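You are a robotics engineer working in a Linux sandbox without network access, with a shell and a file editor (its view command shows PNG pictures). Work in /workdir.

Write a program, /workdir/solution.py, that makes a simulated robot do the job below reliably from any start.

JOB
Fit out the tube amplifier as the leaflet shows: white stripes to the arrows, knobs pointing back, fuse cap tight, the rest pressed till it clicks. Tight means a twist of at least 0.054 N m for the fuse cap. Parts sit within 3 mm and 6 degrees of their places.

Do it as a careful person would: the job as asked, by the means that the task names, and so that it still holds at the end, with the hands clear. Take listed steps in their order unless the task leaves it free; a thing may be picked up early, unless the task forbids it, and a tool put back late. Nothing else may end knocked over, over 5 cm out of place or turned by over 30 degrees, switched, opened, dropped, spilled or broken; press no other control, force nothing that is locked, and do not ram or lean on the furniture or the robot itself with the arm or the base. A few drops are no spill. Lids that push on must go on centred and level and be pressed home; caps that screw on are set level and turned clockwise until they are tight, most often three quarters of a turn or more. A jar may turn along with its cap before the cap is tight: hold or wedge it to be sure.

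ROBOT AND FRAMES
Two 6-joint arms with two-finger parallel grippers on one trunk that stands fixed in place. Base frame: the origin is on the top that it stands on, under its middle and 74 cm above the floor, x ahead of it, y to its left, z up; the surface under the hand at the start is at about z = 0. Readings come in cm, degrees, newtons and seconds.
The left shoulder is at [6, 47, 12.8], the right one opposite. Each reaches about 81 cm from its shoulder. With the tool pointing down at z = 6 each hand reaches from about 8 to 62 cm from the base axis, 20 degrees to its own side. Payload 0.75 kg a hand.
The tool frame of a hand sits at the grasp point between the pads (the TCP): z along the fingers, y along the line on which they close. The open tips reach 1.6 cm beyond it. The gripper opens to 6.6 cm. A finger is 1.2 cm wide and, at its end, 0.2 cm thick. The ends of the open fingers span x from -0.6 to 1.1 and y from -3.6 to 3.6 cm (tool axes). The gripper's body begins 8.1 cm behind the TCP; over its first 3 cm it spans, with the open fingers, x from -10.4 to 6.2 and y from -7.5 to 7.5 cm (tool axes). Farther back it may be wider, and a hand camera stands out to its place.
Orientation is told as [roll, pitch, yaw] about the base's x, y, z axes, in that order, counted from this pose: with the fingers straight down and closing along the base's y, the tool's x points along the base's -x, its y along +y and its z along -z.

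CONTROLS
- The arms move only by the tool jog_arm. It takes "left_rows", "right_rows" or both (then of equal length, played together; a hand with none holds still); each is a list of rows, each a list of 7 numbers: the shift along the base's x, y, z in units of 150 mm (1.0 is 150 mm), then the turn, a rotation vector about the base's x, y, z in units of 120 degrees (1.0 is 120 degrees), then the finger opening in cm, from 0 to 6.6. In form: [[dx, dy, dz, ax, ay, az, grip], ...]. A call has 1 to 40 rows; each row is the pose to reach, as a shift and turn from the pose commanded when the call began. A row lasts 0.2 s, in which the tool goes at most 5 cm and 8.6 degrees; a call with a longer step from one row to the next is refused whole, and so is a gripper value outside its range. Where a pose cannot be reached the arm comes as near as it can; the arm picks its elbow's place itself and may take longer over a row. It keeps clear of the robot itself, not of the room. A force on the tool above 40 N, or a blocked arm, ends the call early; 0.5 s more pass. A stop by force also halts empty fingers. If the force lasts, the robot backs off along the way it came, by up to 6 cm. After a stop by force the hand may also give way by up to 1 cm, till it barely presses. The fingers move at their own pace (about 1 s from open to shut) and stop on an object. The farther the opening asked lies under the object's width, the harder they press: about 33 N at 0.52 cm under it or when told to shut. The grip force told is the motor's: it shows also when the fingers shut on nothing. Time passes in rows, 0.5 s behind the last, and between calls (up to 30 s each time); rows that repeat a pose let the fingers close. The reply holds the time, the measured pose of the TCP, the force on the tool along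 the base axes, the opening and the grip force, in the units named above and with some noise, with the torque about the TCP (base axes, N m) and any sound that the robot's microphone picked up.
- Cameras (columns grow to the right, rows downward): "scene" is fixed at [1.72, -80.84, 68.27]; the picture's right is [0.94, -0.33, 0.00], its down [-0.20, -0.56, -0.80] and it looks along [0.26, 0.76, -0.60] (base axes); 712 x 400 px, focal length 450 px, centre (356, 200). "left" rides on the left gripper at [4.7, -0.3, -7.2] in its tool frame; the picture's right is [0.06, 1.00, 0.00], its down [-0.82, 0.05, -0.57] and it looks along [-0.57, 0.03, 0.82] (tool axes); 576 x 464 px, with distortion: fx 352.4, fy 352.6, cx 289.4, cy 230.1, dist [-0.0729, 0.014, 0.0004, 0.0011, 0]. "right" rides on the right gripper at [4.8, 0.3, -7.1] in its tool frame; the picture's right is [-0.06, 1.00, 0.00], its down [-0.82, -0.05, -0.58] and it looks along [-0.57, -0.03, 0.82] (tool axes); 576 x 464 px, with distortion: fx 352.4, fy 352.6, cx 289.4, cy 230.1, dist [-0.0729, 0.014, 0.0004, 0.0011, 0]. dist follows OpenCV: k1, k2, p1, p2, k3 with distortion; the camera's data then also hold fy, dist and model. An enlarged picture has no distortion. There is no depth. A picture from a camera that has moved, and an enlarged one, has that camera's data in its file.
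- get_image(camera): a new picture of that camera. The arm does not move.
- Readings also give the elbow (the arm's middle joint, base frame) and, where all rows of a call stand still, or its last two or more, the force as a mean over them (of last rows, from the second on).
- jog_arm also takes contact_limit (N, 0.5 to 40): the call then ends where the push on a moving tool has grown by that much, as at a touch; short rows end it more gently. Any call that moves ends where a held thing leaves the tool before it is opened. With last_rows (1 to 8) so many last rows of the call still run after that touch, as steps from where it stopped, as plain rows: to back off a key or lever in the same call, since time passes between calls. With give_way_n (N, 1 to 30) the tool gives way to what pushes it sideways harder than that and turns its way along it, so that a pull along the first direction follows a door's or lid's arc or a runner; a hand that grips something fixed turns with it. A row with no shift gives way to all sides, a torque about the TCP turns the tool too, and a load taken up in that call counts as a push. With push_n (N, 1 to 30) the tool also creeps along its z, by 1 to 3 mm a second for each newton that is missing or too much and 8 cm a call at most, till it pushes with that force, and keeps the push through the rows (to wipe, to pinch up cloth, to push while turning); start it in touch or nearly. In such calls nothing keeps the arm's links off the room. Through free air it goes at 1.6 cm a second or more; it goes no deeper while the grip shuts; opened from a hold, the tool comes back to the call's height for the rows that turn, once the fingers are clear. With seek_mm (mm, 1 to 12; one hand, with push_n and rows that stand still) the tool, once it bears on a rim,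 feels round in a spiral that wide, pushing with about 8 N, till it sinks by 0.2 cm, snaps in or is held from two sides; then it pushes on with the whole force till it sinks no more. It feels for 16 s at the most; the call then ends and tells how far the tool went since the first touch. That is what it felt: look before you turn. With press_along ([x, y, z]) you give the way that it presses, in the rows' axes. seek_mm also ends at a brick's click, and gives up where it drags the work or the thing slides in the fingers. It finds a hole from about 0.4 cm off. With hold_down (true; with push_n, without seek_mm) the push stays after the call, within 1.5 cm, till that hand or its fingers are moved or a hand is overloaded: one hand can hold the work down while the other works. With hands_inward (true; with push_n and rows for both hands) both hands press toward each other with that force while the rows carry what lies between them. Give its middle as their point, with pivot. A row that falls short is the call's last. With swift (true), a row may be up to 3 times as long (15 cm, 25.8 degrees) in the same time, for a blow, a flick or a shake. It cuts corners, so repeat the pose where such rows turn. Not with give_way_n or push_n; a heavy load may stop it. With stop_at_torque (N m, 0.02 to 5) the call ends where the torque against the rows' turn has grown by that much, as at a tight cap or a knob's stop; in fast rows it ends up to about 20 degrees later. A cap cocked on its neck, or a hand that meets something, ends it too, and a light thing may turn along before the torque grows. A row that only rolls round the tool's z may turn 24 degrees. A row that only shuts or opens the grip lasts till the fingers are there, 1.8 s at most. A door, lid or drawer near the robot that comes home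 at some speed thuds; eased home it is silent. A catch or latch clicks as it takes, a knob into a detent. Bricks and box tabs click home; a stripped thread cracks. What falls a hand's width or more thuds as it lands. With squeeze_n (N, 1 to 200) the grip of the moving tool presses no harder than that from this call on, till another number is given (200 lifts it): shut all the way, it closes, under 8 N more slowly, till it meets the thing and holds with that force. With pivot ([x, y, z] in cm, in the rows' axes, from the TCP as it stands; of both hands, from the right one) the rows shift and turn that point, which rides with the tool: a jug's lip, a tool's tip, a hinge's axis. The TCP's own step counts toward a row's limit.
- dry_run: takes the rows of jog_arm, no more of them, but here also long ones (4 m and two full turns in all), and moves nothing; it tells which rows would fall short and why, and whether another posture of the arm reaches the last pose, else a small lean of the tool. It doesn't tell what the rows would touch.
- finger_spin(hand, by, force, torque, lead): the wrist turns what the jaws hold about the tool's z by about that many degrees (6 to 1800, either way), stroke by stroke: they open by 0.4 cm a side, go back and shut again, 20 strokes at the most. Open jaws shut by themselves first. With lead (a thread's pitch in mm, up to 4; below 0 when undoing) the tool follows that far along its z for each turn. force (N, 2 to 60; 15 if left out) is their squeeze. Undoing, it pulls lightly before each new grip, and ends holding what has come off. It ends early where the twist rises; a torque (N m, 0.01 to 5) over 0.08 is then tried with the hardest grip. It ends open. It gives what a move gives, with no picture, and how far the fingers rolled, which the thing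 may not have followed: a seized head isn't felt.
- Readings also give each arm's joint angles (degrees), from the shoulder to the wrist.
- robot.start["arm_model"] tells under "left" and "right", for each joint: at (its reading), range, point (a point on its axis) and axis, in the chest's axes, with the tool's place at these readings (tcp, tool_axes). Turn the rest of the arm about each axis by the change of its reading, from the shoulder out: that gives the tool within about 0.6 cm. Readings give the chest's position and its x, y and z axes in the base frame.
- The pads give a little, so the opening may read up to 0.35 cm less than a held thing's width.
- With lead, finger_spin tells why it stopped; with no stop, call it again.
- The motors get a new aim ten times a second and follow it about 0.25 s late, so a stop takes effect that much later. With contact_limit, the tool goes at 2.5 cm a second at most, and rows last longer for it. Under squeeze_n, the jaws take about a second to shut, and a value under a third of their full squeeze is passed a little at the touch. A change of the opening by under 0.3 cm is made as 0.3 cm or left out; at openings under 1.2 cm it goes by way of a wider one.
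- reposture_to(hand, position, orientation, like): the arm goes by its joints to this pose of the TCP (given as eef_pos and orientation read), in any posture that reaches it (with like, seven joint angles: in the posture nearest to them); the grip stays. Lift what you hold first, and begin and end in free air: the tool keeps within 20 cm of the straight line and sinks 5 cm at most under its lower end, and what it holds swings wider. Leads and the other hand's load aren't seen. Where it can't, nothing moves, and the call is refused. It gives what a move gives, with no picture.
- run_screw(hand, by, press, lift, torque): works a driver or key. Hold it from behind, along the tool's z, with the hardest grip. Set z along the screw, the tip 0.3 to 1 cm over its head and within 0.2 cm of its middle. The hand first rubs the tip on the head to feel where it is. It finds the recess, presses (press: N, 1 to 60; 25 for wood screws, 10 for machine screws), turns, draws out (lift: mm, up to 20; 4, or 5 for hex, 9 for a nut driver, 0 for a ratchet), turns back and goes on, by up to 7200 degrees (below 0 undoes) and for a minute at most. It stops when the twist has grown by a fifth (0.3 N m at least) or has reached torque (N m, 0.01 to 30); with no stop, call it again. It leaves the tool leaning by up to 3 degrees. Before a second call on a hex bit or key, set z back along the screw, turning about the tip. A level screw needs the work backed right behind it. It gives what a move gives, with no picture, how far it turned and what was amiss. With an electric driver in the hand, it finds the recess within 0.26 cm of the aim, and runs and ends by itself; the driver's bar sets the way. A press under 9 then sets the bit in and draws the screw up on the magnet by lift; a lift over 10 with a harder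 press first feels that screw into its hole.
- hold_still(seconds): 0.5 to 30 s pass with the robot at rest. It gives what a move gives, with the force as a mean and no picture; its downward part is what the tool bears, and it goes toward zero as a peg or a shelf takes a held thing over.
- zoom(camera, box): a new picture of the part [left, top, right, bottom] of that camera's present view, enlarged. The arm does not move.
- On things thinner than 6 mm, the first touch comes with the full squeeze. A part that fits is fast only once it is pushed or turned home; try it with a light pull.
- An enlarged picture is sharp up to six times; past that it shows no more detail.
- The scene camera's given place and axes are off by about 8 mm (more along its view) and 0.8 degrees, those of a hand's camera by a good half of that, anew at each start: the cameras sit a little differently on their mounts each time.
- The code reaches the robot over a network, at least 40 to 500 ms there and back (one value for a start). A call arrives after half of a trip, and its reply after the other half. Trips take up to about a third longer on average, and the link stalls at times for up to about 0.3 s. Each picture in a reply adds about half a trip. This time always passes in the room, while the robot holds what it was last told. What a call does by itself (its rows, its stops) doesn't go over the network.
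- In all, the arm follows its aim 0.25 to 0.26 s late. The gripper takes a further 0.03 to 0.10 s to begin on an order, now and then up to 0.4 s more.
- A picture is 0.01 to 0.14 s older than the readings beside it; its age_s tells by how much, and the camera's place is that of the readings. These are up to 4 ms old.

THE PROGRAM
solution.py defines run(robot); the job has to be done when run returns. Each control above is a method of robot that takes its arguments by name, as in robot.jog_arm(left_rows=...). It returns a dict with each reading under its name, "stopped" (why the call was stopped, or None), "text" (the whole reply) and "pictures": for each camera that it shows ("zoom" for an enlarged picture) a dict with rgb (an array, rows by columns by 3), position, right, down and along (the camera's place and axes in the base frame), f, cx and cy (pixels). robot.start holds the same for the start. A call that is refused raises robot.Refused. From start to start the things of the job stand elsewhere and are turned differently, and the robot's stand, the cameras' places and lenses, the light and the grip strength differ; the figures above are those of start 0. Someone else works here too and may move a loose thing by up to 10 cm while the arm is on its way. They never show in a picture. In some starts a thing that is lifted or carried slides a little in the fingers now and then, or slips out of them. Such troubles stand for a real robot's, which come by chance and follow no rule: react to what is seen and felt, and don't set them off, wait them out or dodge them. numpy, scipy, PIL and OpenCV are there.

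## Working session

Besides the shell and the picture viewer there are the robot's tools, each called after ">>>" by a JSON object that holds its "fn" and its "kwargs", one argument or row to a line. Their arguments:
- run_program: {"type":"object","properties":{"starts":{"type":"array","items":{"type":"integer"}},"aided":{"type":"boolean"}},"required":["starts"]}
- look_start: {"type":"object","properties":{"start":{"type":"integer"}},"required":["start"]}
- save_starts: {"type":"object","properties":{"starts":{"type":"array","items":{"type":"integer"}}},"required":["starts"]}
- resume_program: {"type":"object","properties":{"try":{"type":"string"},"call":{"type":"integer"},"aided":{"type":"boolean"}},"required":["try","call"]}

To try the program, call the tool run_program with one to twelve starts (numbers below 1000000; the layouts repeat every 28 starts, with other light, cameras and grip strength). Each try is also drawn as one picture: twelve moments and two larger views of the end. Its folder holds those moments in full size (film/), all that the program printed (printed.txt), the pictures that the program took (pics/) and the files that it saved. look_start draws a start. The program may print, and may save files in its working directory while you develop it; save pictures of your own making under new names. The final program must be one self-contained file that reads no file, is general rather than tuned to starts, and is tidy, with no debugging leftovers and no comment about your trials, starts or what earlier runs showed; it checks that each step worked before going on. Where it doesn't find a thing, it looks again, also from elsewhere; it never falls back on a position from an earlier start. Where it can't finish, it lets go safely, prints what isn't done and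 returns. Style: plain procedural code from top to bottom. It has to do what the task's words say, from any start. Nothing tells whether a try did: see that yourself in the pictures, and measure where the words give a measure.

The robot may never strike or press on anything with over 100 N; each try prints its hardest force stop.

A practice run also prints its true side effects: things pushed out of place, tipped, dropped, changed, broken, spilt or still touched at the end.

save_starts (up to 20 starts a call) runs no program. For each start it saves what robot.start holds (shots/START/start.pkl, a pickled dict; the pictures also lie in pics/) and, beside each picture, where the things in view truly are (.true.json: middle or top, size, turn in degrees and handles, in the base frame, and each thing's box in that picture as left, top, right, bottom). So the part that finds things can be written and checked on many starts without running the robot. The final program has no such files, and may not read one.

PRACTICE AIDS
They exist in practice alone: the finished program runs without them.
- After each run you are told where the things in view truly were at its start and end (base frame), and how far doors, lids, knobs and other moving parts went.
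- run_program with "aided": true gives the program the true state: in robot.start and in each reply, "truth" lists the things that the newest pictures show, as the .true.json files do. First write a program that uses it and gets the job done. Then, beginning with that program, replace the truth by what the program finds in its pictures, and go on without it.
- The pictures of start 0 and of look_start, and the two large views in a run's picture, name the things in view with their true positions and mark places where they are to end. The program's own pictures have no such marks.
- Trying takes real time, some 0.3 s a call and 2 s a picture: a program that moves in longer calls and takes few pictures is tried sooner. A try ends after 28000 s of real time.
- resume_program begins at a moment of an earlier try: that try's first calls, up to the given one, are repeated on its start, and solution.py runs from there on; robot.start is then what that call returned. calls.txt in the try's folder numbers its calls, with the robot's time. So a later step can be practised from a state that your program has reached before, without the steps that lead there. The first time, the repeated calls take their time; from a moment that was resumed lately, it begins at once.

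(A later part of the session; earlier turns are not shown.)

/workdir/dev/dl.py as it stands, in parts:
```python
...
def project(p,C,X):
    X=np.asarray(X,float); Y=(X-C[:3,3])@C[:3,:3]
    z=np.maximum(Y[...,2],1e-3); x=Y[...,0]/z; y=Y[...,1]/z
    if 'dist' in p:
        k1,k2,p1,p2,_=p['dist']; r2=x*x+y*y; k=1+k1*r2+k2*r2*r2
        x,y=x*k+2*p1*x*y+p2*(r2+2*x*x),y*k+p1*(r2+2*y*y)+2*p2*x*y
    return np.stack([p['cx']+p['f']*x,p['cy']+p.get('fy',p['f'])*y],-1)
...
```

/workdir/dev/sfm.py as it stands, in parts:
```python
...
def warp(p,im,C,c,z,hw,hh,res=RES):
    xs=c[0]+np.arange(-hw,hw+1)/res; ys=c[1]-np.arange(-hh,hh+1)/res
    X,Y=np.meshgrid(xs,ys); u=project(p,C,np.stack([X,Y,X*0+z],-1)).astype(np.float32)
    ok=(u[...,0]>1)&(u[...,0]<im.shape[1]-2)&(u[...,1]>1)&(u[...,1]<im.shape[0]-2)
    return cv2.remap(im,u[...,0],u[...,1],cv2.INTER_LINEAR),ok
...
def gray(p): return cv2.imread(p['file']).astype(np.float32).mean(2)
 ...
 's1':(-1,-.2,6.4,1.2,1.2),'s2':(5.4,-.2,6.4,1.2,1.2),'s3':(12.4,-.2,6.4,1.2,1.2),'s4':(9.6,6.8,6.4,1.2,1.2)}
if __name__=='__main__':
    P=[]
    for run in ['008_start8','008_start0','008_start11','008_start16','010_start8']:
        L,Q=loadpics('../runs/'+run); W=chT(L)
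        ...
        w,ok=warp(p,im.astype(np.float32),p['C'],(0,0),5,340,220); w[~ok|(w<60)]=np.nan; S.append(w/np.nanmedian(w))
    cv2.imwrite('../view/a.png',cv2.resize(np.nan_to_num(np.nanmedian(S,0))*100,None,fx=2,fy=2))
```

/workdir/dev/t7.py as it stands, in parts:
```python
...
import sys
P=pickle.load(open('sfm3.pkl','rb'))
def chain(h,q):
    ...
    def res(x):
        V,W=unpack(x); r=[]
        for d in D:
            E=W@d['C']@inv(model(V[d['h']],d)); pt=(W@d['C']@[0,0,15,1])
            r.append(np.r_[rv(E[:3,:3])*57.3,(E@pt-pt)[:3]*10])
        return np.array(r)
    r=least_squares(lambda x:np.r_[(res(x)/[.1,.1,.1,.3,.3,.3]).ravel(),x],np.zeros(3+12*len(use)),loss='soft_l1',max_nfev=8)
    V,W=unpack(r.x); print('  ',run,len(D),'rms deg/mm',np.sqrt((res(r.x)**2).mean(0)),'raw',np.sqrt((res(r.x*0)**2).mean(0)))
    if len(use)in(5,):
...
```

```bash
cd /workdir/dev; python3 - <<'E'
s=open('t7.py').read()
s=s.replace("""    r=least_squares(lambda x:np.r_[(res(x)/[.1,.1,.1,.3,.3,.3]).ravel(),x],np.zeros(3+12*len(use)),loss='soft_l1',max_nfev=8)
""","""    F=lambda x:np.r_[(res(x)/[.1,.1,.1,.3,.3,.3]).ravel(),x]
    class r: x=np.zeros(3+12*len(use))
    f0=F(r.x); J=np.array([F(r.x+e*1e-3)-f0 for e in np.eye(len(r.x))]).T/1e-3
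    for it in range(12):
        f=F(r.x); w=1/np.sqrt(np.maximum(1,abs(f)/2)); w[-len(r.x):]=1; r.x=r.x-np.linalg.lstsq(J*w[:,None],f*w,rcond=None)[0]
""").replace("in(5,)","in(5,7)")
open('t7.py','w').write(s)
E
time python3 t7.py | sed 's/raw.*//'
```

```text
['off', 'mount']
   008_start8 44 rms deg/mm [0.125 0.091 0.099 0.37  0.345 0.343] 
   008_start0 44 rms deg/mm [0.067 0.082 0.092 0.364 0.234 0.362] 
   008_start11 44 rms deg/mm [0.077 0.09  0.077 0.341 0.324 0.401] 
   008_start16 44 rms deg/mm [0.062 0.077 0.097 0.394 0.326 0.468] 
['off', 'mount', 'comp']
   008_start8 44 rms deg/mm [0.109 0.088 0.088 0.312 0.334 0.256] 
   008_start0 44 rms deg/mm [0.056 0.091 0.072 0.387 0.198 0.313] 
   008_start11 44 rms deg/mm [0.066 0.094 0.066 0.289 0.304 0.377] 
   008_start16 44 rms deg/mm [0.07  0.076 0.085 0.405 0.293 0.454] 
['off', 'mount', 'comp', 'sg']
   008_start8 44 rms deg/mm [0.107 0.089 0.089 0.294 0.343 0.254] 
   008_start0 44 rms deg/mm [0.056 0.093 0.074 0.363 0.196 0.309] 
   008_start11 44 rms deg/mm [0.064 0.095 0.067 0.283 0.295 0.375] 
   008_start16 44 rms deg/mm [0.072 0.076 0.083 0.382 0.295 0.453] 
['off', 'mount', 'comp', 'sg', 'bl']
   008_start8 44 rms deg/mm [0.107 0.09  0.066 0.286 0.345 0.24 ] 
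       left off[ 0.9  -0.69  1.65 -1.08  2.46  0.5 ] mount[-0.14  0.24  0.08 -0.93  1.43  2.44] comp[-0.    0.02 -0.26  1.24  0.35  0.01] sg[ 0.   -0.03  0.07 -0.1  -0.01  0.04] bl[ 0.02  0.   -0.02 -0.    0.01 -0.06]
       right off[ 0.75 -0.14  0.71 -1.16  0.2   2.16] mount[ 0.25  0.03  0.35 -1.68  0.61  1.67] comp[ 0.    0.01 -0.12  0.57  0.38 -0.02] sg[-0.   -0.    0.03 -0.01  0.02  0.01] bl[ 0.   -0.   -0.01  0.    0.02 -0.04]
   008_start0 44 rms deg/mm [0.054 0.092 0.076 0.356 0.199 0.302] 
       left off[ 0.1  -0.35  0.52  0.32  1.47 -1.3 ] mount[  0.21   0.2   -0.21   0.86  -1.09 -10.16] comp[-0.    0.01  0.01  0.8  -0.03 -0.04] sg[ 0.   -0.01  0.02 -0.06  0.08  0.01] bl[ 0.    0.    0.    0.02  0.01 -0.01]
       right off[-0.33 -0.41  0.84  2.7   0.12  1.9 ] mount[ 0.32 -0.06  0.3  -0.02 -2.23  3.74] comp[-0.    0.   -0.18  0.3   0.49  0.04] sg[ 0.   -0.02  0.03  0.04 -0.02  0.  ] bl[ 0.01  0.01  0.02 -0.01  0.01  0.  ]
   008_start11 44 rms deg/mm [0.065 0.092 0.068 0.273 0.277 0.362] 
       left off[-1.47 -0.09  0.18  3.41 -0.64 -0.73] mount[ 0.11  0.59 -0.12 -0.52 -4.48  9.24] comp[ 0.    0.03 -0.03  0.4   0.15 -0.03] sg[ 0.   -0.    0.01  0.06  0.05  0.01] bl[ 0.   -0.    0.01  0.01  0.01 -0.01]
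       right off[-0.88 -0.37  0.96  1.59  0.49 -1.42] mount[ 0.14 -0.4  -0.23  0.96  2.24 -3.91] comp[ 0.    0.   -0.23  0.36  0.16 -0.36] sg[-0.   -0.02  0.04 -0.    0.03 -0.02] bl[ 0.01 -0.   -0.03  0.01  0.01 -0.02]
   008_start16 44 rms deg/mm [0.073 0.071 0.07  0.357 0.263 0.437] 
       left off[-0.3   0.48 -0.49  0.17 -2.3  -4.55] mount[-0.11 -0.14 -0.73  0.36  2.93  5.75] comp[0.   0.01 0.05 0.13 0.35 0.2 ] sg[ 0.    0.02 -0.02 -0.02 -0.    0.02] bl[ 0.01 -0.   -0.01 -0.02  0.01 -0.07]
       right off[-0.35 -0.17  0.25  0.21 -2.51  3.54] mount[-0.13  0.26  0.57  2.47  0.44  6.31] comp[ 0.    0.   -0.04  0.47  0.46 -0.09] sg[ 0.   -0.01  0.01 -0.03 -0.02 -0.05] bl[-0.02 -0.04 -0.06 -0.02 -0.   -0.05]
['off', 'mount', 'comp', 'sg', 'bl', 'base']
   008_start8 44 rms deg/mm [0.09  0.047 0.044 0.188 0.249 0.182] 
   008_start0 44 rms deg/mm [0.036 0.049 0.025 0.188 0.116 0.122] 
   008_start11 44 rms deg/mm [0.05  0.061 0.03  0.149 0.149 0.174] 
   008_start16 44 rms deg/mm [0.057 0.05  0.04  0.2   0.193 0.197] 
['off', 'comp', 'sg', 'bl', 'gain', 'base', 'mount']
   008_start8 44 rms deg/mm [0.089 0.044 0.043 0.184 0.246 0.162] 
       left off[ 0.5   0.51 -0.49 -0.85  2.81  0.38] comp[ 0.   -0.09  0.18  0.67 -0.64  0.04] sg[-0.    0.02 -0.02 -0.04  0.02  0.01] bl[ 0.01  0.01  0.   -0.01  0.01 -0.04] gain[-0.17  0.47 -0.03  0.48 -0.07 -0.02] base[-0.36  0.18  0.02  9.24  0.92 -3.12] mount[-0.12  0.28  0.06 -0.84  1.43  0.25]
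       right off[ 0.64  0.08 -0.37 -1.31  0.36  2.26] comp[-0.   -0.01  0.07  0.13  0.09  0.08] sg[ 0.    0.   -0.01 -0.02  0.01 -0.03] bl[-0.   -0.   -0.01 -0.01  0.   -0.03] gain[-0.06 -0.05 -0.    0.13  0.07 -0.  ] base[-0.11  0.17  0.03  6.17 -1.44 -1.68] mount[ 0.23  0.03  0.36 -1.51  0.68  0.08]
   008_start0 44 rms deg/mm [0.036 0.05  0.025 0.183 0.108 0.121] 
       left off[ 0.13 -0.12 -0.13  0.55  1.54 -1.3 ] comp[ 0.   -0.03  0.13  0.24  0.07 -0.18] sg[ 0.   -0.   -0.01 -0.03  0.06  0.02] bl[ 0.01 -0.01 -0.01  0.01 -0.01  0.01] gain[ 0.03  0.21  0.01  0.02  0.09 -0.01] base[ 0.06  0.29  0.01  5.43 -1.99 -0.8 ] mount[  0.19   0.18  -0.21   0.93  -1.02 -10.85]
       right off[-0.19 -0.21 -0.77  2.29  0.42  1.92] comp[-0.    0.01  0.16  0.12 -0.34 -0.01] sg[ 0.   -0.01 -0.03 -0.01  0.01  0.01] bl[-0.01 -0.01 -0.01 -0.02 -0.01 -0.01] gain[ 0.   -0.02 -0.05  0.03 -0.08  0.01] base[ 0.28  0.4  -0.01  5.53 -1.8  -2.5 ] mount[ 0.34 -0.04  0.31  0.22 -2.25  2.51]
   008_start11 44 rms deg/mm [0.05  0.058 0.024 0.151 0.146 0.164] 
       left off[-1.2  -0.41  0.03  3.21 -0.45 -0.87] comp[ 0.    0.05 -0.04  0.49  0.32  0.05] sg[ 0.   -0.02  0.    0.01  0.03 -0.02] bl[-0.  0.  0. -0.  0. -0.] gain[ 0.11 -0.16  0.01  0.18  0.09  0.01] base[ 0.27 -0.2  -0.05 -2.6  -1.9  -2.71] mount[ 0.15  0.58 -0.14 -0.29 -4.52  7.63]
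       right off[-0.45  0.19 -0.99  1.18  0.85 -1.37] comp[ 0.    0.01  0.18  0.39 -0.11 -0.08] sg[ 0.    0.01 -0.04 -0.01  0.   -0.05] bl[-0.   -0.01 -0.   -0.   -0.01 -0.01] gain[-0.09  0.15  0.11 -0.02  0.04  0.02] base[ 0.63  0.2  -0.02 -1.19 -2.14 -1.94] mount[ 0.16 -0.35 -0.22  0.87  2.28 -4.37]
   008_start16 44 rms deg/mm [0.057 0.049 0.041 0.197 0.189 0.187] 
       left off[-0.02  0.69 -0.84 -0.2  -2.06 -4.68] comp[ 0.   -0.    0.14  0.11 -0.14  0.01] sg[-0.    0.03 -0.03 -0.01  0.01  0.01] bl[-0.01 -0.02 -0.03 -0.01 -0.02 -0.05] gain[ 0.07  0.09 -0.05 -0.13 -0.04  0.  ] base[-0.08 -0.54 -0.   -6.36 -0.05 -2.42] mount[-0.05 -0.12 -0.75  0.48  2.8   4.66]
       right off[-0.1   0.63 -0.52 -0.02 -2.33  3.41] comp[ 0.   -0.09  0.11  0.4   0.61 -0.01] sg[ 0.    0.03 -0.02 -0.   -0.04 -0.02] bl[-0.01 -0.03 -0.06 -0.02 -0.   -0.05] gain[0.03 0.56 0.07 0.14 0.15 0.  ] base[ 0.34  0.16 -0.   -5.34  0.85 -1.4 ] mount[-0.1   0.28  0.54  2.31  0.15  5.79]
real	0m31.431s
user	0m23.787s
sys	0m0.363s
```

```bash
cd /workdir/dev
cat > t8.py <<'E'
from sfm import *
from scipy.optimize import minimize
P=pickle.load(open('sfm3.pkl','rb'))
G=[p for p in P if p['C'] is not None and (len(p['m'])>=8 or p['run']=='010_start8')]
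IM={p['file']:gray(p).astype(np.uint8) for p in G}
def med(c,z,hw,hh,res,key=None,n=21):
    st=[]
    for p in sorted(G,key=lambda p:-p['f']/np.linalg.norm(p['C'][:3,3]-[c[0],c[1],z])):
        if key and key not in [a for a,_,_ in p['m']]: continue
        w,ok=warp(p,IM[p['file']].astype(np.float32),p['C'],c,z,int(hw*res),int(hh*res),res)
        if ok.all(): st.append((w-np.median(w))/w.std())
        if len(st)>=n: break
    return np.median(st,0).astype(np.float32)
ADV=dict(A=722,C=722,E=667,F=611,I=278,L=611,M=833,N=722,O=778,P=667,R=722,S=667,T=611,U=722,V=667,W=944)
def lettering(word):
    """1 px = 1/100 em"""
    out=[]
    for ch in word:
        im=np.zeros((130,130),np.uint8); cv2.putText(im,ch,(15,100),cv2.FONT_HERSHEY_SIMPLEX,3,255,15 if ch!='I' else 15)
        x,y,w,h=cv2.boundingRect(im); side=1 if ch in 'ATVW' else 7 if ch=='I' else 5
        out.append(np.pad(cv2.resize(im[y:y+h,x:x+w],(ADV[ch]//10-2*side,69)),((0,0),(side,side))))
    return np.hstack(out)
def draw(word,x,y,em,c,hw,hh,res):
    L=cv2.GaussianBlur(lettering(word).astype(np.float32),(0,0),3); k=em*res/100
    A=np.array([[k,0,hw+(x-c[0])*res-k*(L.shape[1]-1)/2],[0,k,hh-(y-c[1])*res-k*34]])
    return cv2.warpAffine(L,A,(2*hw+1,2*hh+1))
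if __name__=='__main__':
  rows=[]
  for word,key,x,y,em in(('PREAMP','pre1',-12.8,-2.1,.74),('PREAMP','pre2',-6.8,-2.1,.74),('POWER','pow1',-.4,-2.85,.83),('POWER','pow2',6,-2.85,.83),('RECTIFIER','rec',12.8,-2.85,.75),('FILTER','fil',10,4.15,.83),('VOLUME','vol',-11.5,-9,.83),('TONE','tone',-4,-9,.83),('PILOT','pilot',4,-9,.83),('FUSE','fuse',11.2,-9,.83)):
    c=(x,y); w=med(c,5,2.2,.4,40,key)
    f=lambda v:-np.corrcoef(cv2.GaussianBlur(draw(word,*v,c,88,16,40),(0,0),1.3).ravel(),w.ravel())[0,1]
    r=min((minimize(f,[x+dx,y,em],method='Nelder-Mead',options=dict(initial_simplex=np.array([x+dx,y,em])+np.r_[np.zeros((1,3)),np.eye(3)*.03],xatol=1e-3)) for dx in(-.1,0,.1)),key=lambda r:r.fun)
    print(word,r.x,r.fun); rows.append(np.hstack([w*50+60,draw(word,*r.x,c,88,16,40)]))
  def blobs(w,c,res,thr):
    n,l,st,ce=cv2.connectedComponentsWithStats((w>thr).astype(np.uint8))
    return [(c[0]+(ce[i][0]-w.shape[1]//2)/res,c[1]-(ce[i][1]-w.shape[0]//2)/res,st[i][2]/res,st[i][3]/res) for i in range(1,n) if st[i][4]>20]
  for k,c in(('vt',(-11.5,-6.4)),('tt',(-4,-6.4))):
    w=med(c,5,2.8,2.9,60,k); b=np.array(blobs(w,c,60,1.5)); b=b[(np.hypot(b[:,0]-c[0],b[:,1]-c[1])>1.5)&(b[:,1]>-8)]; d=b[:,:2]-c; print(np.c_[np.linalg.norm(d,axis=1),np.degrees(np.arctan2(*d.T)),b[:,2:]])
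  for k,c in(('pow1',(-.4,-2)),('pow2',(6,-2)),('rec',(12.8,-2)),('fil',(10,5))):
    w=med(c,5,1,.5,80,k); print(k,[np.round(b,3) for b in blobs(w,c,80,.6) if abs(b[0]-c[0])<.15])
  # circles
  for nm,v in(('pre1',(-12.8,0,5.75,1.2)),('pre2',(-6.8,0,5.75,1.2)),('pre2in',(-6.8,0,5.75,.8)),('s1',(-.4,0,6.35,1.6)),('s1in',(-.4,0,6.35,.55)),('s3',(12.8,0,6.35,1.6)),('s4',(10,7,6.35,1.6)),('vol',(-11.5,-6.4,6.55,.2)),('tone',(-4,-6.4,6.55,.2)),('pilot',(4,-6.6,5.9,.52)),('fuse',(11.2,-6.6,7.05,.6))):
    V=[]
    for p in G:
        u=project(p,p['C'],np.array(v[:3]))
        if 30<u[0]<546 and 30<u[1]<434: V.append((p['f']/np.linalg.norm(p['C'][:3,3]-v[:3]),p))
    V=[(p,IM[p['file']].astype(np.float32)) for _,p in sorted(V,key=lambda a:-a[0])[:50]]
    a=np.linspace(0,6.283,40,endpoint=False); e=np.c_[np.cos(a),np.sin(a),a*0]
    def f(x):
        s=0
        for p,im in V:
            u=project(p,p['C'],x[:3]+e[None]*(x[3]+np.array([-.03,.03]))[:,None,None]).astype(np.float32); g=cv2.remap(im,u[...,0],u[...,1],cv2.INTER_CUBIC); s+=np.abs(np.log((g[0]+5)/(g[1]+5))).mean()
        return -s
    r=minimize(f,v,method='Nelder-Mead',options=dict(initial_simplex=np.array(v)+np.r_[np.zeros((1,4)),np.eye(4)*.05],xatol=2e-3)); print(nm,r.x,r.fun)
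  cv2.imwrite('../view/a.png',cv2.resize(np.vstack(rows),None,fx=1.5,fy=1.5))
E
time python3 t8.py
```

```text
PREAMP [-12.849  -2.098   0.73 ] -0.9681957323931973
PREAMP [-6.824 -2.098  0.729] -0.9704498334560714
POWER [-0.419 -2.789  0.832] -0.9559420663924898
POWER [ 5.967 -2.796  0.829] -0.9553919834457929
RECTIFIER [12.75  -2.795  0.749] -0.9551502522367866
FILTER [9.979 4.228 0.825] -0.9480507104698136
VOLUME [-11.543  -8.986   0.832] -0.9699739283862722
TONE [-4.026 -8.986  0.835] -0.9721282918556093
PILOT [ 3.986 -8.988  0.833] -0.9763554574274109
FUSE [11.191 -8.989  0.835] -0.9714728616544572
[[   2.219   -0.151    0.267    0.817]
 [   2.054  -30.316    0.25     0.333]
 [   2.021   29.555    0.283    0.367]
 [   2.061  -59.957    0.35     0.25 ]
 [   2.019   60.041    0.35     0.267]
 [   2.053  -90.003    0.4      0.15 ]
 [   2.016   90.691    0.417    0.15 ]
 [   2.048 -119.641    0.367    0.267]
 [   2.034  120.631    0.35     0.267]]
[[   2.215   -0.025    0.267    0.833]
 [   2.048  -30.269    0.25     0.35 ]
 [   2.024   29.65     0.283    0.367]
 [   2.052  -59.896    0.367    0.283]
 [   2.023   60.115    0.367    0.283]
 [   2.029  -90.136    0.4      0.167]
 [   2.019   90.73     0.417    0.167]
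 [   2.041 -119.776    0.383    0.283]
 [   2.033  120.624    0.383    0.283]]
pow1 [array([-0.404, -2.17 ,  0.75 ,  0.65 ]), array([-0.398, -2.489,  0.188,  0.038])]
pow2 [array([ 6.01 , -2.149,  0.7  ,  0.588])]
rec [array([12.8  , -2.176,  0.75 ,  0.662])]
fil [array([10.055,  5.449,  1.138,  0.15 ]), array([10.081,  4.759,  1.388,  0.75 ])]
pre1 [-12.809   0.005   5.749   1.244] -15.764178276062012
pre2 [-6.808  0.032  5.782  1.225] -14.84427547454834
pre2in [-6.808  0.003  5.793  0.792] -17.93792724609375
s1 [-0.4   0.    6.35  1.6 ] nan
s1in [-0.402 -0.06   6.446  0.474] -14.80625057220459
s3 [12.794 -0.001  6.337  1.647] -14.567838668823242
s4 [10.001  6.986  6.364  1.641] -14.904696464538574
vol [-11.516  -6.399   6.536   0.184] -12.771539688110352
tone [-4.011 -6.403  6.534  0.185] -12.078081130981445
pilot [ 3.993 -6.601  5.996  0.5  ] -11.511331558227539
fuse [11.197 -6.603  7.039  0.651] -8.00023365020752/workdir/dev/t8.py:52: RuntimeWarning: invalid value encountered in log
  u=project(p,p['C'],x[:3]+e[None]*(x[3]+np.array([-.03,.03]))[:,None,None]).astype(np.float32); g=cv2.remap(im,u[...,0],u[...,1],cv2.INTER_CUBIC); s+=np.abs(np.log((g[0]+5)/(g[1]+5))).mean()
[ WARN:0@13.195] global loadsave.cpp:1063 imwrite_ Unsupported depth image for selected encoder is fallbacked to CV_8U.

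real	0m14.318s
user	0m10.207s
sys	0m0.813s
```

View /workdir/view/a.png

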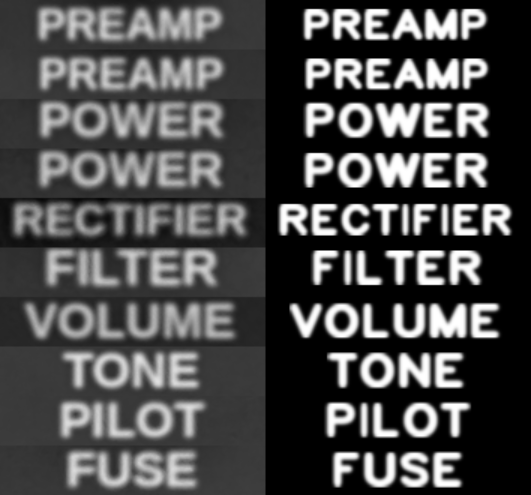

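```bash
cd /workdir && ls && ls dev runs view | head -120 && cat dev/kin.py && cat dev/x2.py
```

```text
dev
pics
runs
shots
solution.py
start0
view
dev:
dl.py
e1.py
e2.py
e3.py
kin.py
lay.py
mont.py
mt.py
sfm.pkl
sfm.py
sfm2.pkl
sfm3.pkl
t1.py
t2.py
t3.py
t4.py
t5.py
t6.py
t7.py
t8.py
x2.py
xlib.py

runs:
002_start1
004_start1
005_start1
006_start1
007_start0
008_start0
008_start11
008_start16
008_start8
009_start0
009_start3
009_start8
010_start3
010_start8

view:
a.png
b.png
lay.png
m0.png
m12.png
m18.png
m24.png
m6.png
import numpy as np
from scipy.spatial.transform import Rotation as Rot
R0=np.diag([-1.,1,-1])
SH={'left':np.array([6,47,12.8]),'right':np.array([6,-47,12.8])}
SG={'left':np.array([-1,1,1,-1,1,-1]),'right':np.ones(6)}
LO=np.radians([-175,-104,2,-175,-105,-175]); HI=np.radians([175,70,178,175,126,175])
L1=np.hypot(30,5.955); A1=np.arctan2(5.955,30); L2=30.; L3=19.97
def Rz(a): c,s=np.cos(a),np.sin(a); return np.array([[c,-s,0],[s,c,0],[0,0,1]])
def Ry(a): c,s=np.cos(a),np.sin(a); return np.array([[c,0,s],[0,1,0],[-s,0,c]])
def Rx(a): c,s=np.cos(a),np.sin(a); return np.array([[1,0,0],[0,c,-s],[0,s,c]])
def TT(R,p): T=np.eye(4); T[:3,:3]=R; T[:3,3]=p; return T
def inv(T): return TT(T[:3,:3].T,-T[:3,:3].T@T[:3,3])
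def fk(h,q):
    R=Rz(q[0]); p=SH[h]+L1*(R@Ry(q[1]+A1))[:,2]
    R=R@Ry(q[1]+q[2]); p=p+L2*R[:,2]
    R=R@Rz(q[3])@Ry(q[4])@Rz(q[5])
    return TT(R,p+L3*R[:,2])
def ik(h,T,near=None,lim=True):
    w=T[:3,3]-L3*T[:3,2]-SH[h]; d=np.linalg.norm(w)
    if d>L1+L2: return None
    q0=np.arctan2(w[1],w[0]); b=np.arccos((d*d-L1*L1-L2*L2)/(2*L1*L2))
    q1=np.arctan2(np.hypot(w[0],w[1]),w[2])-np.arctan2(L2*np.sin(b),L1+L2*np.cos(b))-A1
    q2=b+A1
    M=(Rz(q0)@Ry(q1+q2)).T@T[:3,:3]
    q=np.array([q0,q1,q2,np.arctan2(M[1,2],M[0,2]),np.arccos(np.clip(M[2,2],-1,1)),np.arctan2(M[2,1],-M[2,0])])
    if lim and ((q<LO).any() or (q>HI).any()): return None
    return q
def readT(r,h): return TT(Rot.from_euler('xyz',r[h+'_orientation'],degrees=True).as_matrix()@R0,r[h+'_eef_pos'])
def readq(r,h): return np.radians(np.array(r[h+'_joint angles'])[[0,1,3,4,5,6]])*SG[h]
def camT(p): return TT(np.array([p['right'],p['down'],p['along']]).T,p['position'])
def rv(R): return Rot.from_matrix(R).as_rotvec()
import pickle, cv2, time
LOG=[]
S={}
def strip(r): return {k:({c:{a:b for a,b in p.items() if a!='rgb'} for c,p in v.items()} if k=='pictures' else v) for k,v in r.items()}
def init(robot):
    S['r']=robot; S['last']=robot.start; S['grip']={'left':6.6,'right':6.6}; S['n']=0
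    S['cmd']={h:readT(robot.start,h) for h in SH}
    LOG.append(('start',strip(robot.start)))
def rows_to(h,Ts,grip):
    C=S['cmd'][h]
    return [list((T[:3,3]-C[:3,3])/15)+list(np.degrees(rv(T[:3,:3]@C[:3,:3].T))/120)+[grip] for T in Ts]
def play(h,Ts,grip=None,**kw):
    if grip is not None: S['grip'][h]=grip
    for i in range(0,len(Ts),12):
        part=Ts[i:i+12]
        r=S['r'].jog_arm(**{h+'_rows':rows_to(h,part,S['grip'][h])},**kw)
        S['cmd'][h]=part[-1]; S['last']=r
        LOG.append(('jog',h,np.array(part),kw,strip(r)))
        if r['stopped'] or 'reach' in r['text']: print('!!',r['stopped'],[l for l in r['text'].split('\n') if ':' in l and not l.startswith(('left_','right_','chest','time'))])
    return r
def goq(h,q,grip=None,hold=0,**kw):
    q0=ik(h,S['cmd'][h],lim=False)
    n=1
    while True:
        Ts=[fk(h,q0+(q-q0)*i/n) for i in range(n+1)]
        if all(np.linalg.norm(a[:3,3]-b[:3,3])<4 and np.degrees(np.linalg.norm(rv(a[:3,:3]@b[:3,:3].T)))<8 for a,b in zip(Ts,Ts[1:])): break
        n+=1
    return play(h,Ts[1:]+[Ts[-1]]*hold,grip,**kw)
def goT(h,T,grip=None,hold=0,step=4,**kw):
    C=S['cmd'][h]; d=T[:3,3]-C[:3,3]; w=rv(T[:3,:3]@C[:3,:3].T)
    n=max(1,int(np.ceil(max(np.linalg.norm(d)/step,np.degrees(np.linalg.norm(w))/8))))
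    Ts=[TT(Rot.from_rotvec(w*i/n).as_matrix()@C[:3,:3],C[:3,3]+d*i/n) for i in range(1,n+1)]
    return play(h,Ts+[Ts[-1]]*hold,grip,**kw)
def pic(c,box=None,tag=''):
    r=S['r'].get_image(camera=c) if box is None else S['r'].zoom(camera=c,box=[int(np.clip(round(b),0,m)) for b,m in zip(box,((712,400) if c=="scene" else (576,464))*2)])
    p=r['pictures'][c if box is None else 'zoom']
    S['n']+=1; name=f"i{S['n']:03d}{tag}.png"; cv2.imwrite(name,p['rgb'][:,:,::-1])
    LOG.append(('pic',c,name,box,{k:v for k,v in p.items() if k!='rgb'},strip(S['last']),r.get('truth')))
    return p
def dump(): pickle.dump(LOG,open('log.pkl','wb'))
def truth(name,r=None):
    return [t for t in (r or S['last'])['truth'] if name in t['name']]
def lookT(h,target,dist,tilt,az,q6):
    """tool pose whose camera axis passes through target"""
    d=np.array(target)-SH[h]; a=np.arctan2(d[1],d[0])
    R=Rz(a+az)@Ry(np.pi-tilt)@Rz(az+q6)
    ax=R@np.array([-.57,0,.82]); up=R@np.array([.82,0,.57])
    c=np.array(target)-dist*(ax+0.2*up)
    return TT(R,c-R@np.array([4.7,0,-7.1]))
PARK={'left':np.radians([0,-40,110,0,100,0]),'right':np.radians([0,-40,110,0,100,0])}
```

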